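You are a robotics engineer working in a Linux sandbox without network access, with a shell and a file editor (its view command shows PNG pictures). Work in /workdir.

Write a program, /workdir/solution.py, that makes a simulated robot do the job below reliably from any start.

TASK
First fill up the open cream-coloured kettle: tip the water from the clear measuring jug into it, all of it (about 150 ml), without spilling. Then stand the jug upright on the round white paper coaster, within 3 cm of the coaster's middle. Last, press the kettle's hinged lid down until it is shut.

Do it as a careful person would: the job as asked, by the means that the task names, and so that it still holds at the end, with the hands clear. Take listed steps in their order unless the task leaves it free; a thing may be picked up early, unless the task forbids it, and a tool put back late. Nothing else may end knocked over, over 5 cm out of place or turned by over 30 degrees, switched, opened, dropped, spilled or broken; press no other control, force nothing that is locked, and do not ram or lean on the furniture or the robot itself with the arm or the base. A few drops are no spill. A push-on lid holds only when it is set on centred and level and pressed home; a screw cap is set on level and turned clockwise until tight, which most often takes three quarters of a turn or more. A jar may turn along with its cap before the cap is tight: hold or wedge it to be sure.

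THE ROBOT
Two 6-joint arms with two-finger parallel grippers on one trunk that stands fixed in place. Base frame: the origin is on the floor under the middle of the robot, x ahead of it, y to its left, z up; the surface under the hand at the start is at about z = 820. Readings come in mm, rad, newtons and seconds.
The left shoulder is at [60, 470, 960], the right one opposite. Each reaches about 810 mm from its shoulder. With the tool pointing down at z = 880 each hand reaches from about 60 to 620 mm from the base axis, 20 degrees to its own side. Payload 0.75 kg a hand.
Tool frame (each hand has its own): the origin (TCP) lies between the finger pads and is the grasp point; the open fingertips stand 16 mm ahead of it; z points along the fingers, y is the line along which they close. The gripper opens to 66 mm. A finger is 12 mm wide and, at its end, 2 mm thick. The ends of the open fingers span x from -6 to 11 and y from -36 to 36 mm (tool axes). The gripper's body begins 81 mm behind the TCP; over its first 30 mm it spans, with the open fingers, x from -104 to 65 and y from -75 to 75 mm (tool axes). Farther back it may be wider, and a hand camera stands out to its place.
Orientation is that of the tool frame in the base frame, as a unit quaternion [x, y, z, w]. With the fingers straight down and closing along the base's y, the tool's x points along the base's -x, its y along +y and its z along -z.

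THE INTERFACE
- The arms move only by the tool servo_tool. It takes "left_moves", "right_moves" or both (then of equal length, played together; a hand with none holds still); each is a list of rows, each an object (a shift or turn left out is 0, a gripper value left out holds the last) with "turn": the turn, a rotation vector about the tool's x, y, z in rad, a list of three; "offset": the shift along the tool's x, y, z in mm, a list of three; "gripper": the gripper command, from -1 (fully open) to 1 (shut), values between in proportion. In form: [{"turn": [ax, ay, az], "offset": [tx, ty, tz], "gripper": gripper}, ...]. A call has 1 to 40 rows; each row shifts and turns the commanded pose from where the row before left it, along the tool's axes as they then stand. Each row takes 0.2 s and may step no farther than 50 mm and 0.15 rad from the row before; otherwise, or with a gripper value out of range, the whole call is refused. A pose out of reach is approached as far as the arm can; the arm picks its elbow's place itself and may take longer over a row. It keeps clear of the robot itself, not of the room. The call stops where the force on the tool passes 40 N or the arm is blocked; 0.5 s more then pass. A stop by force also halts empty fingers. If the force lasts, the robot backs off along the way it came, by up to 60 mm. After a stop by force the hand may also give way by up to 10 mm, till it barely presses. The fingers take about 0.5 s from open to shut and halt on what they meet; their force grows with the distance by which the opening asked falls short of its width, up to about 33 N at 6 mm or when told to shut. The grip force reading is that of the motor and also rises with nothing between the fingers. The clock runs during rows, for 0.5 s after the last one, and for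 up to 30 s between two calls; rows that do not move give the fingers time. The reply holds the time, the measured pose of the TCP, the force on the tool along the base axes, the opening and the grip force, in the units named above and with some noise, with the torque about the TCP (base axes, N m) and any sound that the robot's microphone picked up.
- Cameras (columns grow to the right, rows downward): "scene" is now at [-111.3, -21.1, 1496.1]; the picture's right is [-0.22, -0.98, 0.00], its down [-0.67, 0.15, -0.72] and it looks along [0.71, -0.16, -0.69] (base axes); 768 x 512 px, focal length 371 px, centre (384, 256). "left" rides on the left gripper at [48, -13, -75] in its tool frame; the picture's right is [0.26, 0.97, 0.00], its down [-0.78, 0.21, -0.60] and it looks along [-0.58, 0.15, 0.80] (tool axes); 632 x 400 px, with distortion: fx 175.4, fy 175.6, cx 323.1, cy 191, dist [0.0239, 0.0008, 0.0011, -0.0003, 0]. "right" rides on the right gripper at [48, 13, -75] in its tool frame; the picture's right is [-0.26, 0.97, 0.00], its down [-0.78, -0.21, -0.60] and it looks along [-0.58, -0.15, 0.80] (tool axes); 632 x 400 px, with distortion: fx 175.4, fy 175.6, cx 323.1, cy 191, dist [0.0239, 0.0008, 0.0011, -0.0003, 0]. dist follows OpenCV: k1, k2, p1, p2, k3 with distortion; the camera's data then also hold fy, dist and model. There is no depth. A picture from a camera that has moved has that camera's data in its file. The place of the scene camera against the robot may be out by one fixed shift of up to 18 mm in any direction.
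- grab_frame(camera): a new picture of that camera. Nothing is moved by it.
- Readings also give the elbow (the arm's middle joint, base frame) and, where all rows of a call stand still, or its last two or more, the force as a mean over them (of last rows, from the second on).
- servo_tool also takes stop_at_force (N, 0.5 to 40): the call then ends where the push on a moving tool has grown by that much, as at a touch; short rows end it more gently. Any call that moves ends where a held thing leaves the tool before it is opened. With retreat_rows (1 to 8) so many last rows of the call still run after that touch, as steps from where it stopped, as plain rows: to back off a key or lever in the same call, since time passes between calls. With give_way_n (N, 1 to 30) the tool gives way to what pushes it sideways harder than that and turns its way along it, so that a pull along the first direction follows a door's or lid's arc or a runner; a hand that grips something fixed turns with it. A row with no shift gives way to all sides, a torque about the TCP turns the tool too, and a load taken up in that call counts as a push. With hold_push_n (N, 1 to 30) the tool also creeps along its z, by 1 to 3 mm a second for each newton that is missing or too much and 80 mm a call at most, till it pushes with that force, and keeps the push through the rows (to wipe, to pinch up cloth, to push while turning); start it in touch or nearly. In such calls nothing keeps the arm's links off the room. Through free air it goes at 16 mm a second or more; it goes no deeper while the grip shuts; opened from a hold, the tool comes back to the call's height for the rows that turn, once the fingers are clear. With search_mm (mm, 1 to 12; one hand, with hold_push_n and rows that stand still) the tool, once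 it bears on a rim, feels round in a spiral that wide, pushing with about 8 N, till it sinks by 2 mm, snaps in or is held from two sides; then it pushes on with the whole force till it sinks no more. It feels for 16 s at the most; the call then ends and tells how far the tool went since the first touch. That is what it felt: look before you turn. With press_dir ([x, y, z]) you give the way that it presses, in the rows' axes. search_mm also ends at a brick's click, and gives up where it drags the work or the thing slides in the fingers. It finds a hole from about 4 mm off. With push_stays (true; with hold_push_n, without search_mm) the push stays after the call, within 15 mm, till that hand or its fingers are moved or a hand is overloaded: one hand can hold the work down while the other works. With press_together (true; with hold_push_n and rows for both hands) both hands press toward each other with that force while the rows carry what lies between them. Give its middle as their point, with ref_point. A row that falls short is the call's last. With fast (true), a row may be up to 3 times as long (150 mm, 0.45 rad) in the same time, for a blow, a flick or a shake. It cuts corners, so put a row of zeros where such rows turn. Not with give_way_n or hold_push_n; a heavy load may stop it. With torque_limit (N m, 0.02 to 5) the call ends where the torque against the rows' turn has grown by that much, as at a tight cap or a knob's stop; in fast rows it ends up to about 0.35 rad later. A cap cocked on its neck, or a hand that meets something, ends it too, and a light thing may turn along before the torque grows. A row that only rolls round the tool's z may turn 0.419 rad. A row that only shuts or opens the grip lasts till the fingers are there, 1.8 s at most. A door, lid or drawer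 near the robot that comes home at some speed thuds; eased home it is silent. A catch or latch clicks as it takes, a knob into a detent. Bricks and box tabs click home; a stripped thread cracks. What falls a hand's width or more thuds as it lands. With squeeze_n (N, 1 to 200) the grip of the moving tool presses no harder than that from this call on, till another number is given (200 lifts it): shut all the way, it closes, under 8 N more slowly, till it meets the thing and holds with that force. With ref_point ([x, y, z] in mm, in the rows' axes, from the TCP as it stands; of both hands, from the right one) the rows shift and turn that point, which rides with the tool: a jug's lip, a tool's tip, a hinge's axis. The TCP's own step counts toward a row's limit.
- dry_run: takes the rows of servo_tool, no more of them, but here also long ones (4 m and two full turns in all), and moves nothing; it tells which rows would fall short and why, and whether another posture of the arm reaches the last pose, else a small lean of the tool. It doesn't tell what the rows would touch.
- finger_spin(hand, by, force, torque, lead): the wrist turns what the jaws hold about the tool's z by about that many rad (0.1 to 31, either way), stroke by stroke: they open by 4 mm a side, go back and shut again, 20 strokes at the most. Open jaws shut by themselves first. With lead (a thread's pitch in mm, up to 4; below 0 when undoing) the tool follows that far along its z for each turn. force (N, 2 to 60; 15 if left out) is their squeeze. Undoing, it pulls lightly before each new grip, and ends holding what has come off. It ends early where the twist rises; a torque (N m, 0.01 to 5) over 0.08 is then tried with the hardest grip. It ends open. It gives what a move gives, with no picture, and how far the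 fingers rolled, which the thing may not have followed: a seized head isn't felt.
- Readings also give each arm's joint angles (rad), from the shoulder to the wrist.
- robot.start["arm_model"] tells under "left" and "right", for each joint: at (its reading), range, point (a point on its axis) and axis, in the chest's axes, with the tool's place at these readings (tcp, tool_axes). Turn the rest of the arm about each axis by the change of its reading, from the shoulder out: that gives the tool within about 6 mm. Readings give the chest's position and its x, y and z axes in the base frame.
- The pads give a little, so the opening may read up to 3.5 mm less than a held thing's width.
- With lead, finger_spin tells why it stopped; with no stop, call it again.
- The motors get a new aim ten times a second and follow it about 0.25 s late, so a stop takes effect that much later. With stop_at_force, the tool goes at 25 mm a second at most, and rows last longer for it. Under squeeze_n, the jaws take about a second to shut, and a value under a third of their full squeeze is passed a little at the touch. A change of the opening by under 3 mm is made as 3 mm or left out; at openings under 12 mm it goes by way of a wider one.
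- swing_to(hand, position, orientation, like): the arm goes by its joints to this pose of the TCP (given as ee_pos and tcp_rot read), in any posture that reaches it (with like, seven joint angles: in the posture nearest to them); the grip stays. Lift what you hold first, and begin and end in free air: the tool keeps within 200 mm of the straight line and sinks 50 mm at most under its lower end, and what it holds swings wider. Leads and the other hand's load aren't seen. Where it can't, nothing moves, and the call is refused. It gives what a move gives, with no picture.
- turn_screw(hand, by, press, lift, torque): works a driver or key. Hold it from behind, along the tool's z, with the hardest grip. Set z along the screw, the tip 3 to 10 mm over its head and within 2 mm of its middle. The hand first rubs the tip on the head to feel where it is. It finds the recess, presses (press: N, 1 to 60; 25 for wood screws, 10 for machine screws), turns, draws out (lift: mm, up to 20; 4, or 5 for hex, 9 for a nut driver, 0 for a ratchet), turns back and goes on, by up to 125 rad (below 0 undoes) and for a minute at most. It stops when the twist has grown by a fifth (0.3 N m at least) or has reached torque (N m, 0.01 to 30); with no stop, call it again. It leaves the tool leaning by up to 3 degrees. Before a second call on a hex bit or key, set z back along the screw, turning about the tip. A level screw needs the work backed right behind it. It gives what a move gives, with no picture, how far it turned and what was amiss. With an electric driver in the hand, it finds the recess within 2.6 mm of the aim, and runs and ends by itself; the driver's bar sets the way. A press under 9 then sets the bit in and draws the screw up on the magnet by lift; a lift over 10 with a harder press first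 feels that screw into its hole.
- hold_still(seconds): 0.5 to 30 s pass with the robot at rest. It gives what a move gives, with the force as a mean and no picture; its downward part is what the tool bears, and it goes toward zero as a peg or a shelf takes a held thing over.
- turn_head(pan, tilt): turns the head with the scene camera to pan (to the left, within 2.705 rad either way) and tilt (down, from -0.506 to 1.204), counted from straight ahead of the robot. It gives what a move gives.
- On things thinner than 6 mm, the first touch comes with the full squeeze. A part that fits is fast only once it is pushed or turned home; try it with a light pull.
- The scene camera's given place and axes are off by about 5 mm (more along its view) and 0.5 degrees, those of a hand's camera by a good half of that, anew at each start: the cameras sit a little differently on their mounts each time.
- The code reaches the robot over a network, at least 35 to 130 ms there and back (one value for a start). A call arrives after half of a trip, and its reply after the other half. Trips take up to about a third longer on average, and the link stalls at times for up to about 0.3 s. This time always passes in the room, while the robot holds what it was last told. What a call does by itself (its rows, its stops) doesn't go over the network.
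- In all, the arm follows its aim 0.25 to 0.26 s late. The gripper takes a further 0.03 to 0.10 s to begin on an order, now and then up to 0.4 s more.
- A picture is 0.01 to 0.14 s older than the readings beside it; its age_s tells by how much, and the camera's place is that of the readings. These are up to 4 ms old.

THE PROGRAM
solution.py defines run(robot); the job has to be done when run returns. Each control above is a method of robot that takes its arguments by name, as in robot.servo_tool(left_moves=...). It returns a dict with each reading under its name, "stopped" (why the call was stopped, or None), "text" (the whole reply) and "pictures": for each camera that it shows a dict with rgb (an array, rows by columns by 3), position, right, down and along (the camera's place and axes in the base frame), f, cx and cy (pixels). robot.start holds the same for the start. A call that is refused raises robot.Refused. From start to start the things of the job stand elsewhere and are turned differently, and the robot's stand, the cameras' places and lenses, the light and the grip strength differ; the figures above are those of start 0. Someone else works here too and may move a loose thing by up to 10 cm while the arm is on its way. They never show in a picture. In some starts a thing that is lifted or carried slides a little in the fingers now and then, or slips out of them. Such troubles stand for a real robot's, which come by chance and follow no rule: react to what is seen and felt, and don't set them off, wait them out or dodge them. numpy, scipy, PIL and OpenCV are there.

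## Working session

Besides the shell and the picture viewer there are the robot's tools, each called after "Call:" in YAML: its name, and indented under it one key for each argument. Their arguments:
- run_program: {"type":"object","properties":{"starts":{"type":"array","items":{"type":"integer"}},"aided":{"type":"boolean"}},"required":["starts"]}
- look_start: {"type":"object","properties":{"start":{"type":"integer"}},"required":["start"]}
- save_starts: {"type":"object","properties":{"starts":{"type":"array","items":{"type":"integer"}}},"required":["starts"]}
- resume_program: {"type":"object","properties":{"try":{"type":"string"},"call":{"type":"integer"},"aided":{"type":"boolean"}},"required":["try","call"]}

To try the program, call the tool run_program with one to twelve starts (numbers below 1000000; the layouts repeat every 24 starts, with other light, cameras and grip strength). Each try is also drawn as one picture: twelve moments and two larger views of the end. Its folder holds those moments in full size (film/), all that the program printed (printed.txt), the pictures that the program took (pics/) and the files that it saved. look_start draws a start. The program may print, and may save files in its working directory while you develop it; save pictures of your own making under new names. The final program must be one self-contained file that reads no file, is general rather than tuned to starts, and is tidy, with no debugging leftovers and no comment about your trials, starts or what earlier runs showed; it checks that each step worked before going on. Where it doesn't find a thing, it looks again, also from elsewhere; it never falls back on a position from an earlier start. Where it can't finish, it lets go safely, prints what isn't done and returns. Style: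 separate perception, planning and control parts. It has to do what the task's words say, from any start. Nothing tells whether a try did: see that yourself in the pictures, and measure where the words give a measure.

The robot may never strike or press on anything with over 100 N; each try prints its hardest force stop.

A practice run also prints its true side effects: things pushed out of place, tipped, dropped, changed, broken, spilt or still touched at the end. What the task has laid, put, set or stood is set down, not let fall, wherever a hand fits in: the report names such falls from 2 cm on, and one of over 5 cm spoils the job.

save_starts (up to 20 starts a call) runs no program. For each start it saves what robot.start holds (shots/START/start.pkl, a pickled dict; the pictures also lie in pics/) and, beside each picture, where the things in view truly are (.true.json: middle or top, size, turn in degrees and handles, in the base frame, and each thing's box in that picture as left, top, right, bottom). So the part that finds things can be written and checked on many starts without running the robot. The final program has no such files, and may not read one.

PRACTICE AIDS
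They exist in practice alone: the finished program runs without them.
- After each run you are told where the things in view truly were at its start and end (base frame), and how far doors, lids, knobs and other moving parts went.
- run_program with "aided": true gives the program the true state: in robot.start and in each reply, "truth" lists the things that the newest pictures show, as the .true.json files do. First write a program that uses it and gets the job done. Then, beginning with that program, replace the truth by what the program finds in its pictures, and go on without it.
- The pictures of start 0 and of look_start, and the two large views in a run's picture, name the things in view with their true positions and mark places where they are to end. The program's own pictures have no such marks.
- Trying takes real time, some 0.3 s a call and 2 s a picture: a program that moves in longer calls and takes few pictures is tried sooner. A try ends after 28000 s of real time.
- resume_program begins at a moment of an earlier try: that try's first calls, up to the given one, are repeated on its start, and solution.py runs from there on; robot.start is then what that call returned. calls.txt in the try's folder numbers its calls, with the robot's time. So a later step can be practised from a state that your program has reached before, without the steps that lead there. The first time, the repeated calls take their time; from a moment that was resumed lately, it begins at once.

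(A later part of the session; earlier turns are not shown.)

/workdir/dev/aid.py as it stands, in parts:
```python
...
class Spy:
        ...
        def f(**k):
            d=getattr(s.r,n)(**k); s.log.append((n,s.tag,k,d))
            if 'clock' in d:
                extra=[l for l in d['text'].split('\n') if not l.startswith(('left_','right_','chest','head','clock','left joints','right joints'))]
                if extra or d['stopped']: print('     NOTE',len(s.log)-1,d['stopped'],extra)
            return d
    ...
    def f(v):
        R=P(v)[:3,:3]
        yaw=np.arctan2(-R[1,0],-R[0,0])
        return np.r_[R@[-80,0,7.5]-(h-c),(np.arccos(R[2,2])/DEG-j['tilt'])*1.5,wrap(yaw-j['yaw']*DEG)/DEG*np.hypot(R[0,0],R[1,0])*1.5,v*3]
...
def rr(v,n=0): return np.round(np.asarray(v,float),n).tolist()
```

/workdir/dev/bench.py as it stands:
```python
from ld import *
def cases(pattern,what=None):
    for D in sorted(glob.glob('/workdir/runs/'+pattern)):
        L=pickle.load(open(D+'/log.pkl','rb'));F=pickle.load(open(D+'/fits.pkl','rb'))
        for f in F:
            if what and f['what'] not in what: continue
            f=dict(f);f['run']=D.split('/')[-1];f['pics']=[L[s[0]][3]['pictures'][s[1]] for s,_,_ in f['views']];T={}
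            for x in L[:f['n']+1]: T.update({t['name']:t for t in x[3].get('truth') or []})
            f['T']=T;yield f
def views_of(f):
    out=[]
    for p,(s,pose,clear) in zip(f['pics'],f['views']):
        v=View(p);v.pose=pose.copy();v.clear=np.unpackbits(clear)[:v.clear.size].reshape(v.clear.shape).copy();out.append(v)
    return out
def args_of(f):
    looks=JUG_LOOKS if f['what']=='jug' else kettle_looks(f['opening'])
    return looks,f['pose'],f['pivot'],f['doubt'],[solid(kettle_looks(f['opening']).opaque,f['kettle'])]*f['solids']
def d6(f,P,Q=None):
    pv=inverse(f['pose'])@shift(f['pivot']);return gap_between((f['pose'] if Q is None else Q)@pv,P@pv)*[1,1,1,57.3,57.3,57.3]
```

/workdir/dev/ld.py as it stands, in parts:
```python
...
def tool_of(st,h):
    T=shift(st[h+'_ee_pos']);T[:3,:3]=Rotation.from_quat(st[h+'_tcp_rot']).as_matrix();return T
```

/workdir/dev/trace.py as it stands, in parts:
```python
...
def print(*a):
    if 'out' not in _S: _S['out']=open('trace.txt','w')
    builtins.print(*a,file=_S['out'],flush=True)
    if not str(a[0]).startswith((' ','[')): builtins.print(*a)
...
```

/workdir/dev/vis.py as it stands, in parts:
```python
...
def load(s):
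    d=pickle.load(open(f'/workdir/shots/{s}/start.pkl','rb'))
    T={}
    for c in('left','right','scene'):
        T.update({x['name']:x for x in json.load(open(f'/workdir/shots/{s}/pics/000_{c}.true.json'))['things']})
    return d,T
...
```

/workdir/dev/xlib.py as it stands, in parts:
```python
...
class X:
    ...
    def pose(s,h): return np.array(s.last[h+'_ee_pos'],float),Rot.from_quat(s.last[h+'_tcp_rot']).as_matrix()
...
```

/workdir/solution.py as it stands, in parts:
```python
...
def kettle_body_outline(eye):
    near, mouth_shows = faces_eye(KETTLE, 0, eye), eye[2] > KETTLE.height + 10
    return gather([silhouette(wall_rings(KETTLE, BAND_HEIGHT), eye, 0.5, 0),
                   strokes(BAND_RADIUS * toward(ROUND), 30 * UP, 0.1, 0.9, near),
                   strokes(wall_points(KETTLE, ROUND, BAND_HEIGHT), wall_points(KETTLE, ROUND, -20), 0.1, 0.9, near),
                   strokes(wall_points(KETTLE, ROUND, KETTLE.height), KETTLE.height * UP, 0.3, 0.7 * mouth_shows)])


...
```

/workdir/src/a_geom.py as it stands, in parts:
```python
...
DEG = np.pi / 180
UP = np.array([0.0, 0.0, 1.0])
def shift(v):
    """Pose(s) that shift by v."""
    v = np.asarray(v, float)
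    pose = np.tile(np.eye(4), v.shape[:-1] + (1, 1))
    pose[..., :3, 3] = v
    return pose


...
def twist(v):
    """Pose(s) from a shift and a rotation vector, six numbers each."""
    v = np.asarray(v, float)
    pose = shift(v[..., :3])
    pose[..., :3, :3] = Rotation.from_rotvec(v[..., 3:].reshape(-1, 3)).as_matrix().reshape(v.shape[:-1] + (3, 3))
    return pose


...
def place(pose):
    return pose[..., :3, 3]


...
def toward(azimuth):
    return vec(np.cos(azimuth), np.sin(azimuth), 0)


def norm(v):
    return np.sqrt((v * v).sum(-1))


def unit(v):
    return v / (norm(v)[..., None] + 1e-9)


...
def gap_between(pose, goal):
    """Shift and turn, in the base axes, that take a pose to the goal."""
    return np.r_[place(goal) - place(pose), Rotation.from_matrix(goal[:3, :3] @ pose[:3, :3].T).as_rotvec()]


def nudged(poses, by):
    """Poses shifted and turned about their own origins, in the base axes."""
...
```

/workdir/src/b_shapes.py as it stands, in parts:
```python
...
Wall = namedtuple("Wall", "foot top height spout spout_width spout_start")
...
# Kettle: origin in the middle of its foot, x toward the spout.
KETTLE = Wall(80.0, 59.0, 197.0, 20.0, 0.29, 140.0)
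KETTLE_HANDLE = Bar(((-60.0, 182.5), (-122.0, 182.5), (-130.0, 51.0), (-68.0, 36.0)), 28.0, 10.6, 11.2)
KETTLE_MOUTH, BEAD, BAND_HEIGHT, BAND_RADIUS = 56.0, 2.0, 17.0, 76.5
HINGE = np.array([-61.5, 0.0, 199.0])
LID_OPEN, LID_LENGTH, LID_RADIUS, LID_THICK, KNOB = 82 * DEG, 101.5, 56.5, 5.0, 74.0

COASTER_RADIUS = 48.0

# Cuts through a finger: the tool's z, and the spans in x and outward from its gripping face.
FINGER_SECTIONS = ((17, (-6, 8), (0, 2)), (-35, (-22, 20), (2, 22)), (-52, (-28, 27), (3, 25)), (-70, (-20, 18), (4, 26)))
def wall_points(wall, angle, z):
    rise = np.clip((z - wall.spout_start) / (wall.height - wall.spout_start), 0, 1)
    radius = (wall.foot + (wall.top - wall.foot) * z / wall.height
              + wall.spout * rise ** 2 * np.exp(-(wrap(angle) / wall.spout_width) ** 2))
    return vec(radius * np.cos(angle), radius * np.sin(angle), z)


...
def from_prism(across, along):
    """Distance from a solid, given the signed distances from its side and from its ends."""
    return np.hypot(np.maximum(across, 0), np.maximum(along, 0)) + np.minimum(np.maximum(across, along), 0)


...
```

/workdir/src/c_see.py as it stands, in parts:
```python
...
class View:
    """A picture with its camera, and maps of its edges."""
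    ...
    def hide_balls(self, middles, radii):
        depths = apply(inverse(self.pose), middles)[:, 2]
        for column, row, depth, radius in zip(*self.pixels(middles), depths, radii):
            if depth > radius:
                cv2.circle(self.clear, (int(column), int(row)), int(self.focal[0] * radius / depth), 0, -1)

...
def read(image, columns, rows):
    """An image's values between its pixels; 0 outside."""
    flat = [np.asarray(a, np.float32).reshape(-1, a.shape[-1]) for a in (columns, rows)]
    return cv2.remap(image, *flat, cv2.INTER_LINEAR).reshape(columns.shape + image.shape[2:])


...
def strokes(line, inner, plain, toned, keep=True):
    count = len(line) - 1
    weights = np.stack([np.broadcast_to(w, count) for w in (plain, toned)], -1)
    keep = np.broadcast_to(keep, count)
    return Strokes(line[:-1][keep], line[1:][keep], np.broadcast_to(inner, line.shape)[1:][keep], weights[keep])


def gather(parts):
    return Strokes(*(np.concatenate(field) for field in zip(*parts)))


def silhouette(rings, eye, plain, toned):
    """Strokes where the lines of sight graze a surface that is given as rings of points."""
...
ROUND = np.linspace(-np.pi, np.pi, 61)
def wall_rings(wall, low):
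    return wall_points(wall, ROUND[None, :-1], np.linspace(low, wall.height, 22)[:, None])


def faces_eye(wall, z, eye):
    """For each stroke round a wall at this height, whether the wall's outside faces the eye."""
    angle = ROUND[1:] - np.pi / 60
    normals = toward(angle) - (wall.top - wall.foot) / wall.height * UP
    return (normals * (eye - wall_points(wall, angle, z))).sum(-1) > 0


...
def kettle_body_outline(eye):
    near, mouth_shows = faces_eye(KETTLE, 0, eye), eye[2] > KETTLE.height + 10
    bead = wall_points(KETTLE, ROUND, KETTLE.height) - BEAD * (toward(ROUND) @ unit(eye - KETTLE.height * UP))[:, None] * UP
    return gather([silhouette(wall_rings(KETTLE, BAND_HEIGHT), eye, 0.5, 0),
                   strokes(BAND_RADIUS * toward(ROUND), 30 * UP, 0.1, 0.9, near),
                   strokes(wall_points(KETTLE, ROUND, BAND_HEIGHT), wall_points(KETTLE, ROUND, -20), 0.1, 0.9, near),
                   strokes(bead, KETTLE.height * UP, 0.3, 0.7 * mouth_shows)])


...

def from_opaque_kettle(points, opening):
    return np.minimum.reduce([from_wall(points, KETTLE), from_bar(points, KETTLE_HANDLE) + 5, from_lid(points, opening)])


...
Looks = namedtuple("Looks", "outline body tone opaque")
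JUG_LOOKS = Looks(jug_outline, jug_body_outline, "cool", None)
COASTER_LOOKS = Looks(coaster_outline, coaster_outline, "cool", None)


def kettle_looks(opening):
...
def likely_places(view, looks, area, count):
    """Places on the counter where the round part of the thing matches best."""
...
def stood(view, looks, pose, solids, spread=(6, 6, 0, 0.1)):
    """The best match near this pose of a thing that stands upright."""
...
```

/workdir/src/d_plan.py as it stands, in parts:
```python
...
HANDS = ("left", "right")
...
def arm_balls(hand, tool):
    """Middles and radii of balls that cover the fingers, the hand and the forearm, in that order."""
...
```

View /workdir/m1.png

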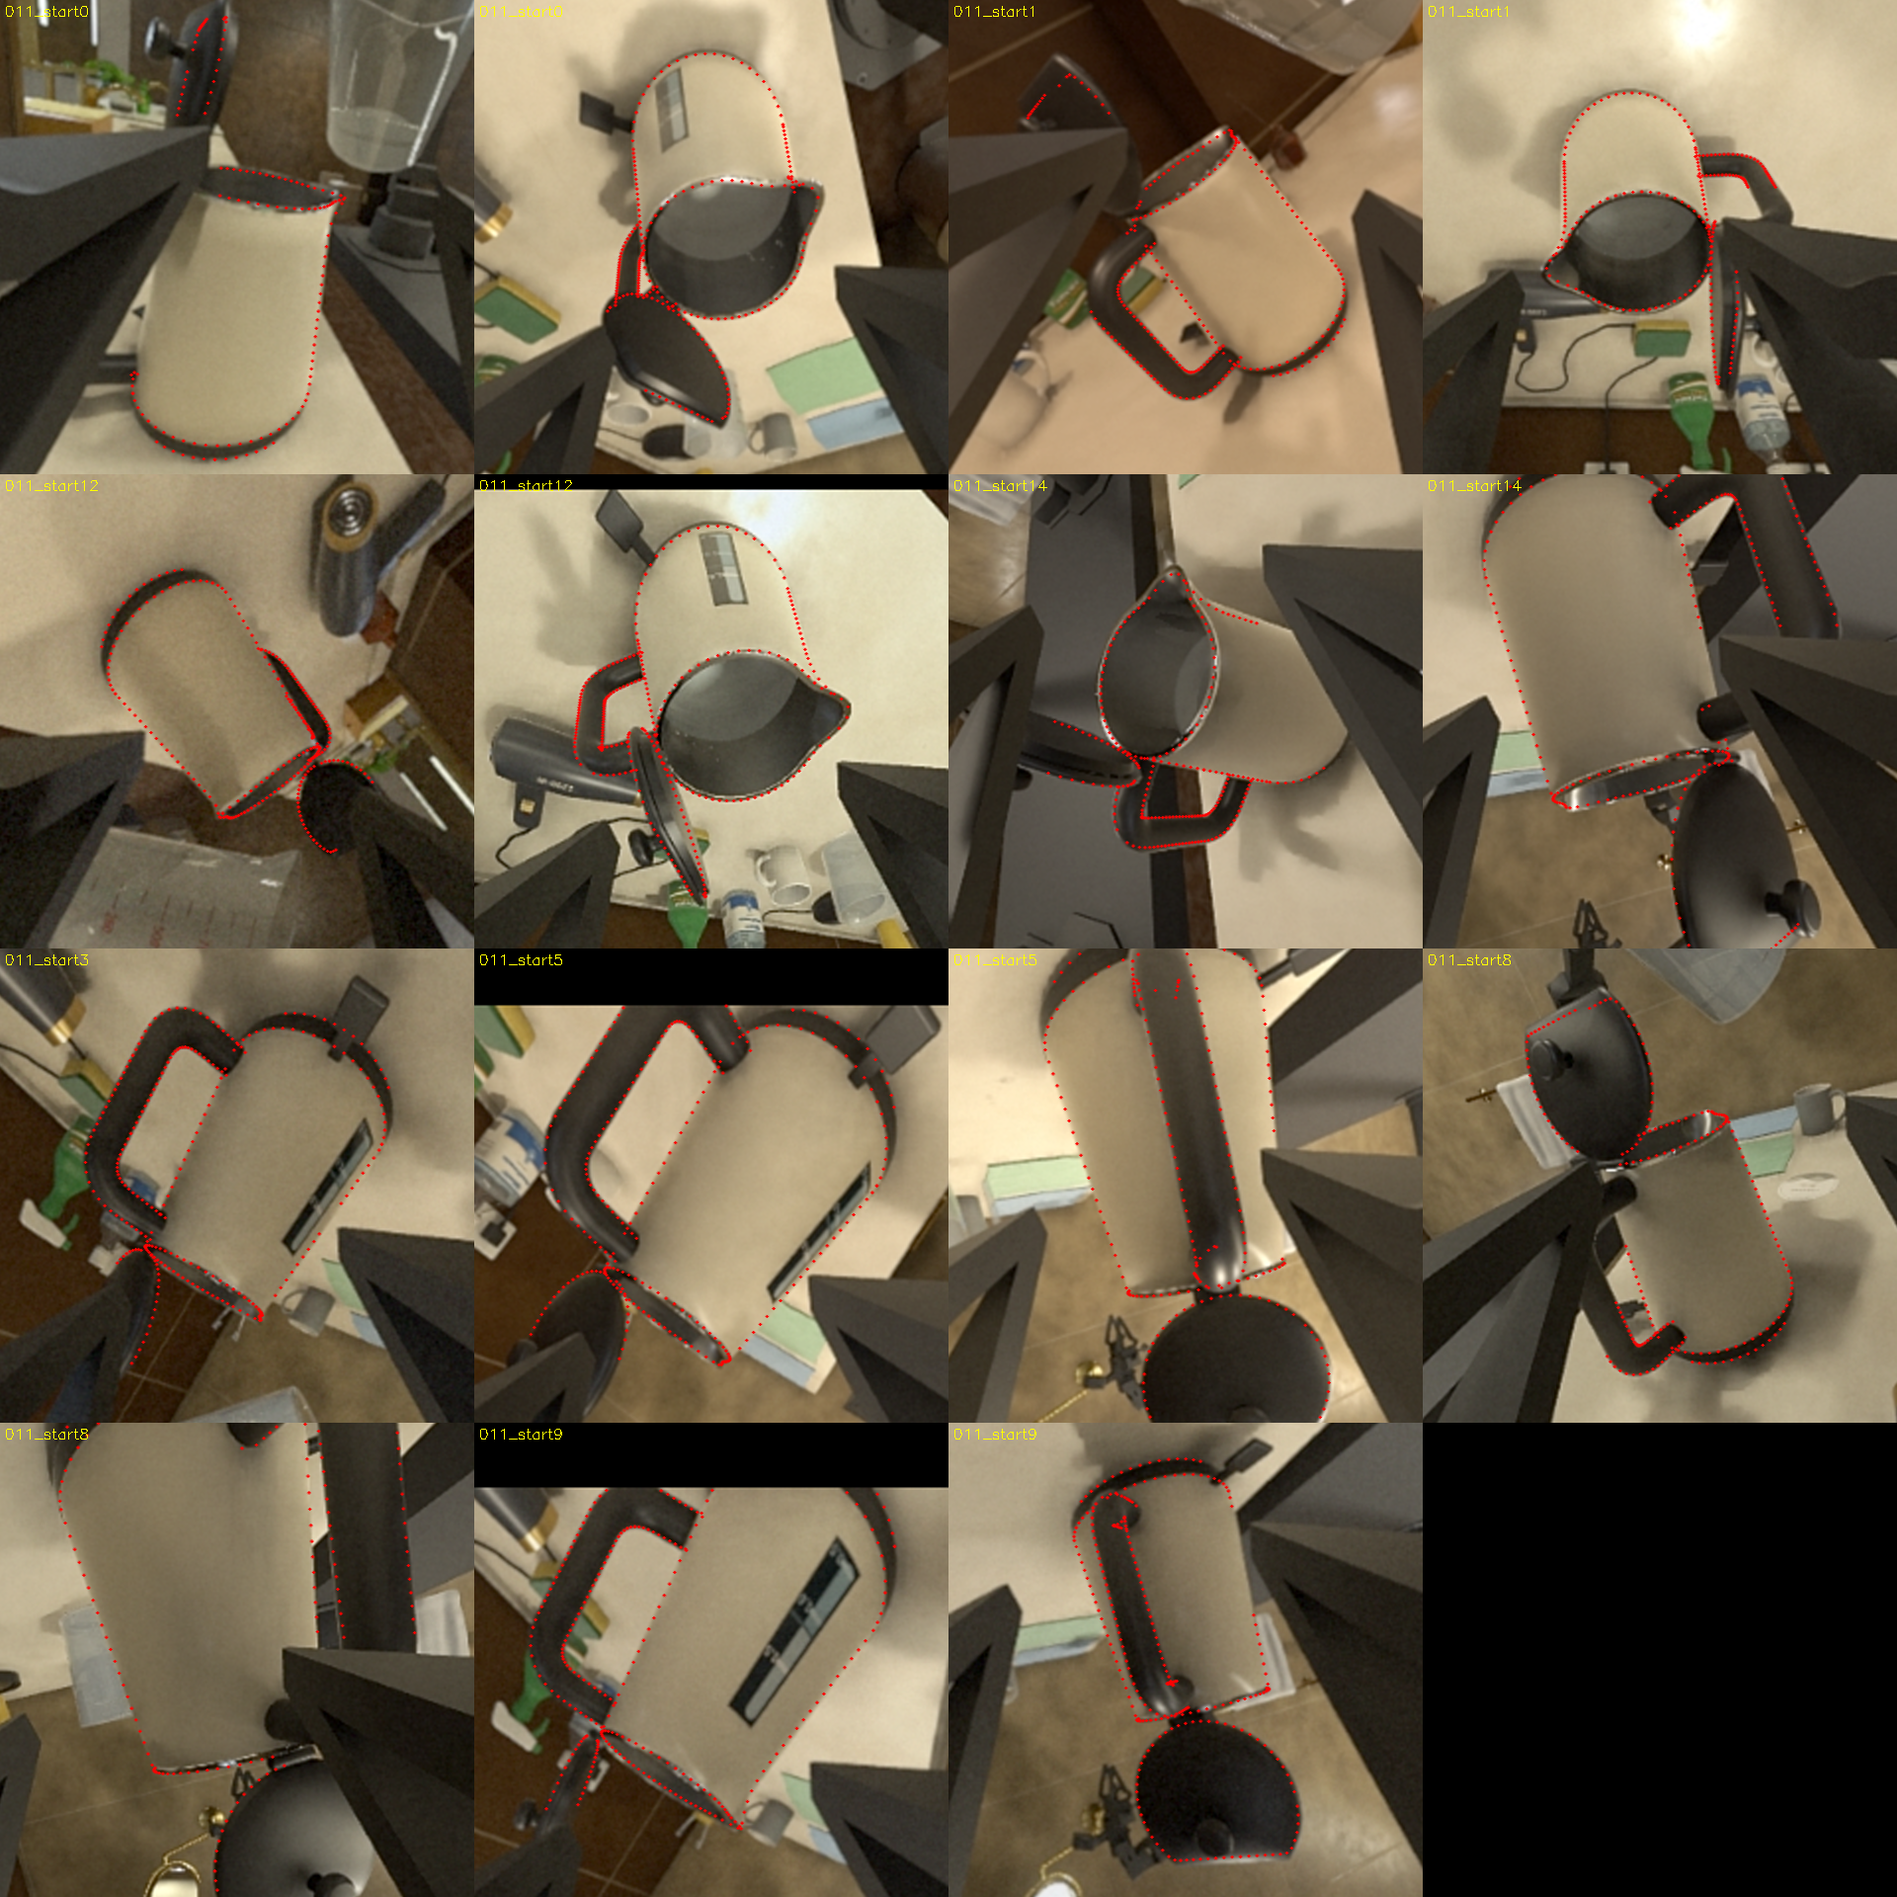

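```bash
cd /workdir && python3 - <<'EOF'
s=open('src/c_see.py').read()
s=s.replace("""    bead = wall_points(KETTLE, ROUND, KETTLE.height) - BEAD * (toward(ROUND) @ unit(eye - KETTLE.height * UP))[:, None] * UP
""","").replace("strokes(bead, KETTLE","strokes(wall_points(KETTLE, ROUND, KETTLE.height), KETTLE")
open('src/c_see.py','w').write(s)
s=open('src/b_shapes.py').read()
s=s.replace("KETTLE_MOUTH, BEAD, BAND_HEIGHT, BAND_RADIUS = 56.0, 2.0, 17.0, 76.5","KETTLE_MOUTH, BAND_HEIGHT, BAND_RADIUS = 56.0, 16.5, 76.0").replace("Wall(80.0, 59.0, 197.0, 20.0, 0.29,","Wall(80.5, 59.5, 197.0, 19.5, 0.27,").replace("28.0, 10.6, 11.2)","28.0, 10.6, 10.8)").replace("82 * DEG, 101.5,","82 * DEG, 101.0,")
open('src/b_shapes.py','w').write(s)
EOF
cd dev && cat > c1.py <<'EOF'
from bench import *
import collections
A=collections.defaultdict(list)
for s in range(40):
    T=vis.load(s)[1]
    if 'cleaning cloth' not in T: continue
    o=np.array(T['cleaning cloth']['centre'])*[1,1,0]
    for k,v in T.items(): A[k].append((rr(np.array(v.get('centre',v.get('top')))-o),v.get('size'),v.get('yaw')))
for k,v in A.items(): print(k,len(v),v[0],rr(np.std([x[0] for x in v],0)))
print([ (s,rr(vis.load(s)[1]['cleaning cloth']['centre'][:2])) for s in range(24) if 'cleaning cloth' in vis.load(s)[1]])
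EOF
python3 c1.py
```

```text
measuring jug 40 ([-77.0, -204.0, 892.0], [173.0, 120.0, 145.0], -90.0) [58.0, 20.0, 0.0]
kettle 40 ([28.0, -495.0, 918.0], [219.0, 156.0, 196.0], 11.0) [42.0, 33.0, 0.0]
right coaster 33 ([214.0, -136.0, 820.0], [96.0, 96.0], -172.0) [45.0, 37.0, 0.0]
kettle lid 40 ([49.0, -491.0, 1076.0], None, None) [45.0, 37.0, 0.0]
cleaning cloth 40 ([0.0, 0.0, 823.0], None, None) [0.0, 0.0, 0.0]
mirror cloth 38 ([0.0, 260.0, 823.0], None, None) [0.0, 0.0, 0.0]
mug 36 ([183.0, 92.0, 867.0], [116.0, 78.0, 95.0], -20.0) [0.0, 0.0, 0.0]
spent reed 11 ([303.0, -850.0, 917.0], [3.0, 3.0, 200.0], -90.0) [0.0, 0.0, 0.0]
kettle switch 17 ([-83.0, -523.0, 842.0], None, None) [55.0, 45.0, 0.0]
make-up mirror arm 12 ([85.0, 284.0, 1380.0], None, None) [0.0, 0.0, 0.0]
make-up mirror 7 ([136.0, 254.0, 1480.0], None, None) [0.0, 0.0, 0.0]
hair dryer 1 ([289.0, -653.0, 857.0], [174.0, 185.0, 74.0], -90.0) [0.0, 0.0, 0.0]
[(0, [447.0, 348.0]), (1, [447.0, 298.0]), (2, [347.0, 398.0]), (3, [347.0, 398.0]), (4, [447.0, 348.0]), (5, [397.0, 298.0]), (6, [397.0, 398.0]), (7, [397.0, 298.0]), (8, [397.0, 348.0]), (9, [347.0, 398.0]), (10, [447.0, 348.0]), (11, [347.0, 298.0]), (12, [497.0, 348.0]), (13, [497.0, 448.0]), (14, [397.0, 348.0]), (15, [397.0, 448.0]), (16, [347.0, 398.0]), (17, [347.0, 398.0]), (18, [397.0, 348.0]), (19, [447.0, 398.0]), (20, [347.0, 398.0]), (21, [397.0, 348.0]), (22, [347.0, 398.0]), (23, [397.0, 348.0])]
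```

View /workdir/runs/011_start3/film.png

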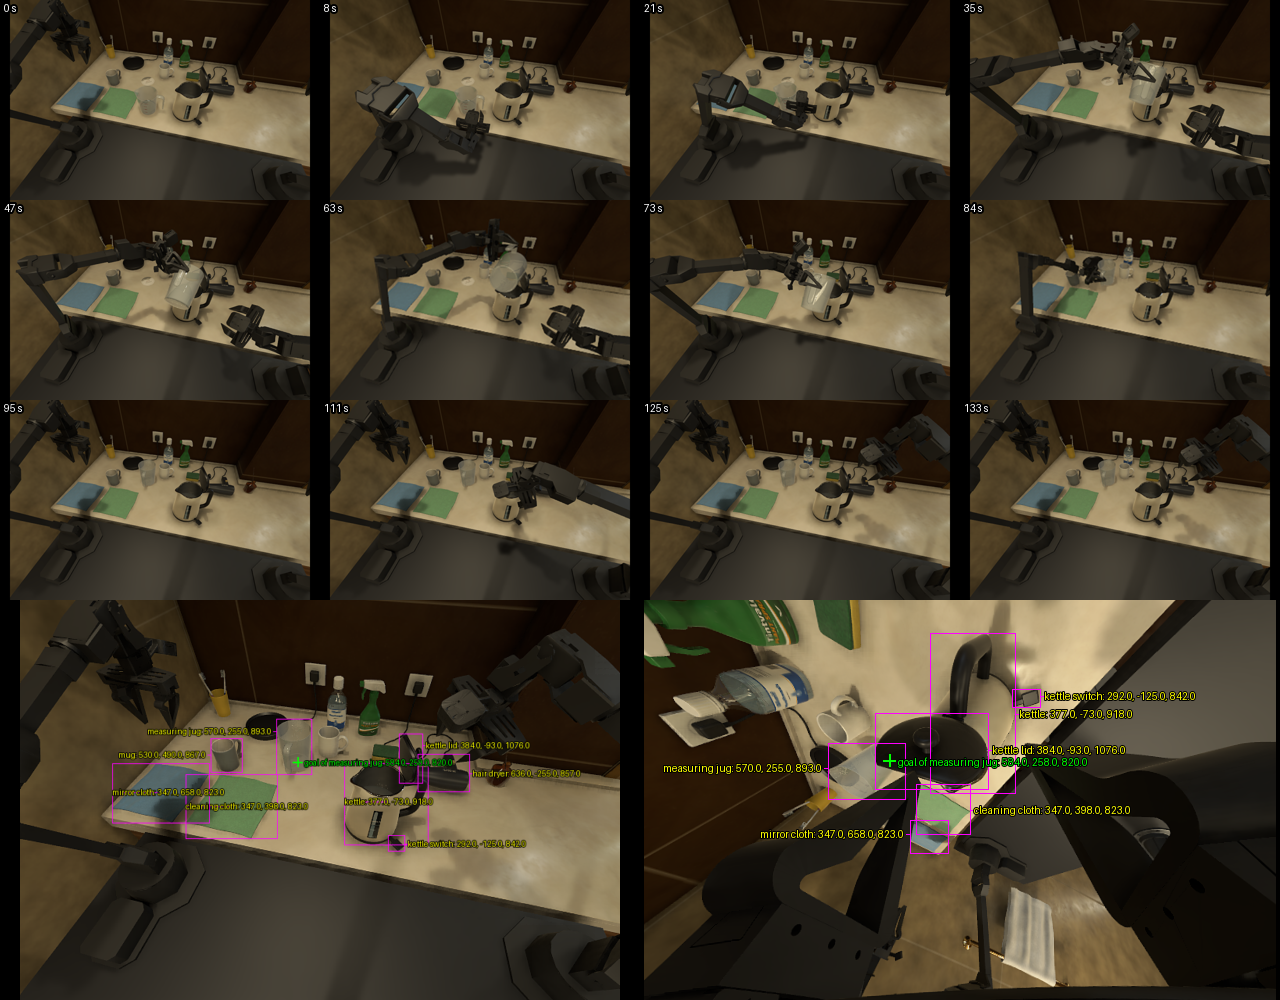

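```bash
cd /workdir/dev && cat > c2.py <<'EOF'
from bench import *
p=pickle.load(open('/workdir/shots/3/start.pkl','rb'))['pictures']['scene'];v=View(p)
def foot(c,r):
    d=v.pose[:3,:3]@[(c-384)/371,(r-256)/371,1];return (place(v.pose)+d*(820-place(v.pose)[2])/d[2]-[347,398,0])[:2]
CL={'grey mug':((183-15,92+5),42,95),'grey handle':((183+40,92-15),15,85),'white mug':(foot(402,190),45,95),'bottle':(foot(406,166),34,220),'spray':(foot(448,164),42,240),'cup':(foot(257,140),35,190),'dryer1':((289,-600),40,75),'dryer2':((240,-680),40,75),'dryer3':((300,-700),40,75)}
if len(sys.argv)<3: print({k:rr(v[0]) for k,v in CL.items()})
OFF=[(447,348),(447,298),(347,398),(347,398),(447,348),(397,298),(397,398),(397,298),(397,348),(347,398),(447,348),(347,298),(497,348),(497,448),(397,348),(397,448),(347,398),(347,398),(397,348),(447,398),(347,398),(397,348),(347,398),(397,348)]
for D in sorted(glob.glob('/workdir/runs/'+sys.argv[1])):
    L=pickle.load(open(D+'/log.pkl','rb'));o=np.array(OFF[int(D.split('start')[1])%24]);best={}
    st=L[0][3]
    for i,(n,t,k,d) in enumerate(L):
        if n=='servo_tool':
            for h in HANDS:
                if h+'_moves' in k:
                    P=tool_of(st,h);Ps=[]
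                    for r in k[h+'_moves']: P=P@twist(r['offset']+r['turn']);Ps.append(P)
                    Ps=np.array(Ps);g=gap_between(Ps[-1],tool_of(d,h));Ps=nudged(Ps,np.linspace(0,1,len(Ps))[:,None]*g)
                    b,r=arm_balls(h,Ps)
                    for name,(c,R,H) in CL.items():
                        gap=(from_prism(norm(b[...,:2]-o-c)-R,b[...,2]-820-H)-r).min()
                        if gap<best.get(name,(1e9,))[0]: best[name]=(round(gap),i,t,h)
        if 'left_ee_pos' in d: st=d
    print(D.split('/')[-1],{k:v for k,v in best.items() if v[0]<45})
EOF
python3 c2.py '01[01]_*'
```

```text
{'grey mug': [168.0, 97.0], 'grey handle': [223.0, 77.0], 'white mug': [321.0, -253.0], 'bottle': [430.0, -244.0], 'spray': [467.0, -363.0], 'cup': [460.0, 242.0], 'dryer1': [289.0, -600.0], 'dryer2': [240.0, -680.0], 'dryer3': [300.0, -700.0]}
010_start2 {}
010_start4 {}
011_start0 {}
011_start1 {'white mug': (19, 82, 'let_go', 'left')}
011_start12 {'grey mug': (38, 100, 'let_go', 'left')}
011_start14 {'grey mug': (4, 29, 'take', 'left'), 'grey handle': (4, 29, 'take', 'left')}
011_start3 {'grey mug': (-3, 52, 'let_go', 'left'), 'grey handle': (42, 52, 'let_go', 'left')}
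011_start5 {'grey mug': (15, 56, 'withdraw', 'left')}
011_start8 {'dryer2': (32, 47, 'carry', 'right')}
011_start9 {'grey mug': (2, 50, 'let_go', 'left')}
```

```bash
cd /workdir && python3 - <<'EOF'
s=open('src/b_shapes.py').read()
s=s.replace("COASTER_RADIUS = 48.0\n","COASTER_RADIUS = 48.0\nMUG, MUG_HANDLE = Wall(38.0, 39.0, 95.0, 0.0, 1.0, 0.0), 36.0\n")
open('src/b_shapes.py','w').write(s)
s=open('src/c_see.py').read()
s=s.replace('''def from_opaque_kettle(''','''def mug_outline(eye):
    return gather([silhouette(wall_rings(MUG, 2), eye, 1, 0), strokes(wall_points(MUG, ROUND, MUG.height), MUG.height * UP, 1, 0),
                   strokes(wall_points(MUG, ROUND, 0), np.zeros(3), 1, 0, faces_eye(MUG, 0, eye))])


def from_opaque_kettle(''')
s=s.replace('''COASTER_LOOKS = Looks(coaster_outline, coaster_outline, "cool", None)
''','''COASTER_LOOKS = Looks(coaster_outline, coaster_outline, "cool", None)
MUG_LOOKS = Looks(mug_outline, mug_outline, "dark", None)
''')
open('src/c_see.py','w').write(s)
EOF
cd dev && cat > m1.py <<'EOF'
from bench import *
OFF=[(447,348),(447,298),(347,398),(347,398),(447,348),(397,298),(397,398),(397,298),(397,348),(347,398),(447,348),(347,298),(497,348),(497,448),(397,348),(397,448),(347,398),(347,398),(397,348),(447,398),(347,398),(397,348),(347,398),(397,348)]
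for s in range(0,40):
    st=pickle.load(open(f'/workdir/shots/{s}/start.pkl','rb'));v=View(st['pictures']['scene'])
    for h in HANDS:
        m,r=arm_balls(h,tool_of(st,h));v.hide_balls(m,r+10)
    t=time.time()
    F=[stood(v,MUG_LOOKS,shift(p),(),(5,5,0,0)) for p in likely_places(v,MUG_LOOKS,((300,860),(-100,640)),5)]
    print(s,'%.1f'%(time.time()-t),[(rr(place(f.pose)[:2]-OFF[s%24]),round(float(f.quality),2)) for f in sorted(F,key=lambda f:-f.quality)])
EOF
python3 m1.py | sed 's/\.0//g'
```

```text
0 0.1 [([164, 112], 0.64), ([329, -237], 0.47), ([-124, -202], 0.27), ([376, 85], 0.25), ([-92, -176], 0.23)]
1 0.1 [([171, 101], 0.63), ([333, -249], 0.46), ([365, -384], 0.27), ([155, -125], 0.26), ([383, 76], 0.23)]
2 0.1 [([181, 99], 0.63), ([510, 278], 0.52), ([335, -251], 0.44), ([473, -392], 0.41), ([527, -249], 0.35)]
3 0.1 [([171, 114], 0.6), ([505, 299], 0.54), ([330, -232], 0.49), ([469, -373], 0.42), ([385, -462], 0.36)]
4 0.1 [([166, 91], 0.6), ([324, -257], 0.48), ([-100, -225], 0.25), ([-132, -244], 0.23), ([377, 62], 0.23)]
5 0.1 [([190, 100], 0.64), ([358, -251], 0.53), ([491, -391], 0.42), ([-71, -221], 0.3), ([48, -344], 0.29)]
6 0.1 [([176, 114], 0.63), ([337, -241], 0.49), ([475, -385], 0.4), ([265, -452], 0.3), ([487, -245], 0.29)]
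7 0.1 [([175, 98], 0.58), ([337, -252], 0.5), ([477, -391], 0.34), ([-77, -250], 0.28), ([-70, 203], 0.23)]
8 0.1 [([190, 102], 0.6), ([350, -249], 0.45), ([486, -391], 0.4), ([-92, -233], 0.35), ([407, -390], 0.3)]
9 0.1 [([163, 106], 0.62), ([497, 293], 0.55), ([327, -243], 0.48), ([469, -384], 0.44), ([518, -240], 0.35)]
10 0.1 [([189, 91], 0.59), ([345, -258], 0.46), ([-98, -253], 0.28), ([-31, -246], 0.27), ([405, 63], 0.24)]
11 0.1 [([174, 84], 0.57), ([506, 264], 0.49), ([331, -264], 0.48), ([467, -402], 0.42), ([491, -268], 0.34)]
12 0.1 [([177, 87], 0.56), ([341, -255], 0.48), ([-64, -226], 0.29), ([126, -173], 0.27), ([-201, 166], 0.27)]
13 0.1 [([195, 117], 0.64), ([356, -234], 0.47), ([51, -434], 0.44), ([272, -450], 0.37), ([-63, -241], 0.26)]
14 0.1 [([150, 92], 0.55), ([477, 273], 0.46), ([315, -252], 0.43), ([454, -391], 0.43), ([147, -156], 0.34)]
15 0.1 [([179, 103], 0.61), ([341, -246], 0.44), ([477, -388], 0.36), ([393, -480], 0.31), ([-89, -224], 0.25)]
16 0.1 [([165, 92], 0.64), ([488, 273], 0.49), ([326, -253], 0.47), ([513, -252], 0.38), ([120, -415], 0.37)]
17 0.1 [([166, 99], 0.64), ([493, 278], 0.49), ([325, -248], 0.46), ([466, -390], 0.42), ([512, -247], 0.39)]
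18 0.1 [([177, 108], 0.58), ([339, -234], 0.46), ([496, 288], 0.41), ([-69, -399], 0.35), ([273, -442], 0.33)]
19 0.1 [([173, 114], 0.64), ([337, -238], 0.49), ([341, -378], 0.28), ([-0, -499], 0.25), ([392, 89], 0.23)]
20 0.1 [([161, 102], 0.6), ([480, 280], 0.49), ([318, -242], 0.43), ([457, -382], 0.4), ([374, -469], 0.36)]
21 0.1 [([171, 99], 0.54), ([332, -245], 0.41), ([469, -384], 0.4), ([491, 277], 0.39), ([-13, 231], 0.25)]
22 0.1 [([170, 91], 0.61), ([500, 272], 0.5), ([332, -258], 0.49), ([476, -398], 0.4), ([145, -471], 0.39)]
23 0.1 [([164, 94], 0.66), ([325, -254], 0.51), ([487, 274], 0.48), ([464, -393], 0.44), ([28, -434], 0.38)]
24 0.1 [([155, 97], 0.54), ([310, -247], 0.45), ([439, -384], 0.37), ([-126, -208], 0.31), ([-95, -185], 0.26)]
25 0.1 [([165, 94], 0.57), ([331, -251], 0.54), ([155, -125], 0.24), ([404, -384], 0.23), ([369, -251], 0.23)]
26 0.1 [([170, 113], 0.59), ([501, 297], 0.54), ([330, -234], 0.48), ([470, -374], 0.43), ([519, -232], 0.36)]
27 0.1 [([162, 121], 0.64), ([492, 306], 0.55), ([324, -228], 0.42), ([464, -371], 0.42), ([513, -225], 0.36)]
28 0.1 [([169, 109], 0.61), ([330, -238], 0.47), ([258, -447], 0.28), ([-139, -232], 0.26), ([-92, -204], 0.24)]
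29 0.1 [([164, 85], 0.59), ([487, 266], 0.46), ([321, -258], 0.46), ([462, -396], 0.42), ([-91, -232], 0.27)]
30 0.1 [([172, 103], 0.61), ([496, 283], 0.47), ([332, -243], 0.46), ([472, -384], 0.43), ([-90, -443], 0.34)]
31 0.1 [([162, 96], 0.55), ([318, -250], 0.47), ([486, 270], 0.46), ([454, -390], 0.42), ([-90, -247], 0.32)]
32 0.1 [([189, 103], 0.58), ([352, -245], 0.44), ([488, -386], 0.37), ([-89, -230], 0.36), ([398, -385], 0.33)]
33 0.1 [([161, 97], 0.6), ([481, 278], 0.48), ([320, -244], 0.44), ([464, -384], 0.43), ([537, 316], 0.35)]
34 0.1 [([185, 105], 0.66), ([345, -251], 0.45), ([-109, -252], 0.28), ([405, 78], 0.26), ([-68, -246], 0.24)]
35 0.1 [([186, 83], 0.6), ([513, 258], 0.53), ([349, -265], 0.46), ([501, -269], 0.33), ([-49, -242], 0.25)]
36 0.1 [([167, 103], 0.56), ([323, -245], 0.45), ([-82, -215], 0.27), ([113, -160], 0.25), ([-142, 245], 0.22)]
37 0.1 [([190, 115], 0.69), ([40, -441], 0.44), ([349, -240], 0.44), ([258, -460], 0.36), ([210, -460], 0.29)]
38 0.1 [([166, 117], 0.59), ([492, 296], 0.47), ([455, -373], 0.44), ([322, -233], 0.42), ([253, -441], 0.31)]
39 0.1 [([175, 95], 0.6), ([331, -251], 0.43), ([468, -393], 0.41), ([-67, -535], 0.33), ([381, -485], 0.28)]
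```

```bash
cd /workdir/dev && python3 - <<'EOF'
import pickle,glob
for r in ('007_start4',):
    L=pickle.load(open(f'/workdir/runs/{r}/log.pkl','rb'))
    for i,(n,t,k,d) in enumerate(L):
        if 'left_ee_pos' in d and i>8:
            print(i,n,t,d['clock'],d['right_ee_pos'],d['right_grip_width'],d['right_finger_force'],d['stopped'])
        if d.get('stopped'): print(d['text'][:900]); break
EOF
cd /workdir; for s in 0 1 3 5 8 9 12 14; do python3 - <<EOF
import pickle
L=pickle.load(open('/workdir/runs/011_start$s/log.pkl','rb'))
out=[]
for i,(n,t,k,d) in enumerate(L):
    if 'left_ee_pos' in d:
        for h in ('left','right'):
            if 0.3<d[h+'_grip_width']<14: out.append('%s%.1f/%d'%(h[0],d[h+'_grip_width'],d[h+'_finger_force']))
print($s,' '.join(out))
EOF
done
```

```text
9 servo_tool at 15.2 [366.2, 29.8, 920.9] 9.7 27.0 None
12 servo_tool shut 17.5 [364.3, 29.2, 930.9] 9.4 26.7 None
15 servo_tool lift 24.0 [315.5, -311.3, 1182.9] 9.4 27.3 None
16 servo_tool lift 25.4 [319.3, -320.7, 1173.3] 9.4 26.3 None
17 servo_tool lift 29.5 [319.2, -321.8, 1173.8] 9.4 27.2 None
18 servo_tool lift 30.7 [318.8, -321.7, 1173.3] 9.4 26.6 None
22 servo_tool tip45 34.5 [313.5, -291.7, 1201.3] 9.4 27.0 None
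26 servo_tool tip58 38.3 [326.8, -256.6, 1214.6] 9.4 26.2 None
29 servo_tool tip70 41.4 [345.2, -235.5, 1224.7] 9.4 27.1 None
32 servo_tool tip80 44.4 [356.9, -209.9, 1233.3] 9.2 26.9 None
35 servo_tool tip90 48.1 [373.4, -168.5, 1234.5] 9.4 27.2 None
38 hold_still tip103 51.0 [373.9, -168.0, 1234.8] 9.4 27.5 None
41 servo_tool end 54.8 [311.7, -299.1, 1158.8] 8.5 27.4 None
44 servo_tool back 59.3 [311.5, -299.4, 1158.5] 8.5 27.2 None
45 servo_tool back 63.1 [228.3, -195.0, 1156.5] 0.0 21.2 stopped in row 10 (right hand): the held thing left the tool; the commanded pose is now the measured one
clock: 63.1
left_ee_pos: [298.5, 469.8, 1158.1]
left_tcp_rot: [0.001, 1.0, 0.001, 0.0]
left_contact_force: [-1.0, -0.4, -2.3]
left_torque: [0.09, -0.37, 0.06]
left_grip_width: 66.0
left_finger_force: 0.1
left_joint angles: [0.002, -0.347, 0.0, 1.593, -0.002, 1.895, -0.002]
left_elbow: [14.0, 470.1, 1262.2]
right_ee_pos: [228.3, -195.0, 1156.5]
right_tcp_rot: [-0.121, 0.773, -0.137, 0.608]
right_contact_force: [-1.1, 4.0, 2.9]
right_torque: [-0.07, 0.09, -0.17]
right_grip_width: 0.0
right_finger_force: 21.2
right_joint angles: [1.662, -0.208, 0.0, 1.997, -1.316, 1.67, 1.44]
right_elbow: [59.8, -474.0, 1266.0]
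right joints allow a turn about the tool's z of: [1.571, -4.363]
chest position: [0.0, 0.2, 960.0]
chest axes: [[1.0, 0.0, 0.0], [0.0, 1.0, 0.0], [0.0, 0.0, 1.0]]
head pan, tilt: [-0.157, 0.838]
heard: thud, thud
stopped in row 10 (right hand): the held thing left the tool; the comma
0 r5.9/32 r6.3/33 r6.3/32 r3.8/33 r3.8/32 r3.8/33 r3.8/32 r3.8/32 r3.8/33 r3.8/33 r3.8/33 r3.8/33 r2.8/33 r2.8/32 r2.4/33 r2.4/33 r2.4/32 r2.4/32 r2.4/32 l6.6/33 l6.6/32 l6.6/33 l6.3/32 l6.3/32 l6.3/32 l6.3/33 l6.3/32
1 r8.1/32 r7.8/32 r7.8/32 r8.1/32 r8.1/32 r8.1/31 r8.1/32 r7.8/31 r7.8/31 r7.6/31 r7.6/31 r7.6/31 r7.6/31 r7.6/31 r7.6/32 r7.6/32 r7.6/32 r7.6/31 r7.6/32 r7.6/32 l6.2/31 l6.2/31 l6.2/31 l6.2/32 l6.2/32 l6.2/32 l6.2/32 l6.2/32
3 l6.1/33 l6.1/33 l6.1/32 l6.1/33 l6.1/33 l6.1/33 l6.1/33 l6.1/33 l6.1/33 l6.1/33 l6.1/33 l4.9/32 l4.9/33 l3.5/32 l3.5/32 l3.5/32 l3.5/32 l3.5/33 l3.5/32
5 l5.5/20 l5.1/20 l3.1/21 l3.1/21 l3.1/20 l3.1/20 l2.7/21 l2.7/20 l2.3/20 l2.3/21 l2.3/20 l2.3/21 l2.3/20 l2.3/20 l1.6/21 l1.6/20 l1.6/21 l1.6/21
8 r9.3/25 r9.3/25 r9.3/24 r9.3/24 r9.3/25 r9.3/24 r9.0/25 l8.4/24 l8.7/25 l8.4/25 l8.4/24 l8.4/24 l8.4/25 l8.4/25 l8.1/25 l8.1/24 l8.1/24 l8.1/25 l8.1/24 l8.1/25 l8.1/25 l8.1/24 l8.1/24 l8.1/25
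9 l5.4/24 l5.4/23 l4.1/23 l4.1/24 l4.1/23 l4.1/23 l4.1/23 l4.1/24 l3.9/24 l3.9/24 l3.9/24 l3.9/23 l3.9/23 l3.9/24 l3.9/23 l3.9/24 l3.9/23
12 l4.3/32 l4.3/33 l4.3/33 l4.3/33 l4.3/32 l4.3/33 l4.3/33 r6.2/33 r6.2/33 r6.2/32 r6.2/32 r6.2/33 r6.2/33 r6.2/32 r6.2/32 r6.2/33 r6.2/33 r6.2/32 r6.2/33 r6.2/32 r6.2/33 r6.2/33 r6.2/32 r6.2/32 r6.2/33 r6.2/32 r6.2/33 l5.9/33 l5.9/33 l5.9/33 l5.9/33 l5.9/32 l5.9/33
14 l2.9/33 l2.9/33 l2.9/33 l2.9/32 l2.9/32 l2.9/32 l2.9/33 l6.5/32 l6.5/33 l6.5/32 l6.5/32 l6.5/33 l6.1/32 l6.1/33 l6.1/33 l6.1/33 l6.1/33 l6.1/33 l6.1/33 l6.1/33 l6.1/32 l6.1/33 l6.1/33 l6.1/33 l6.1/32 l6.1/33
```

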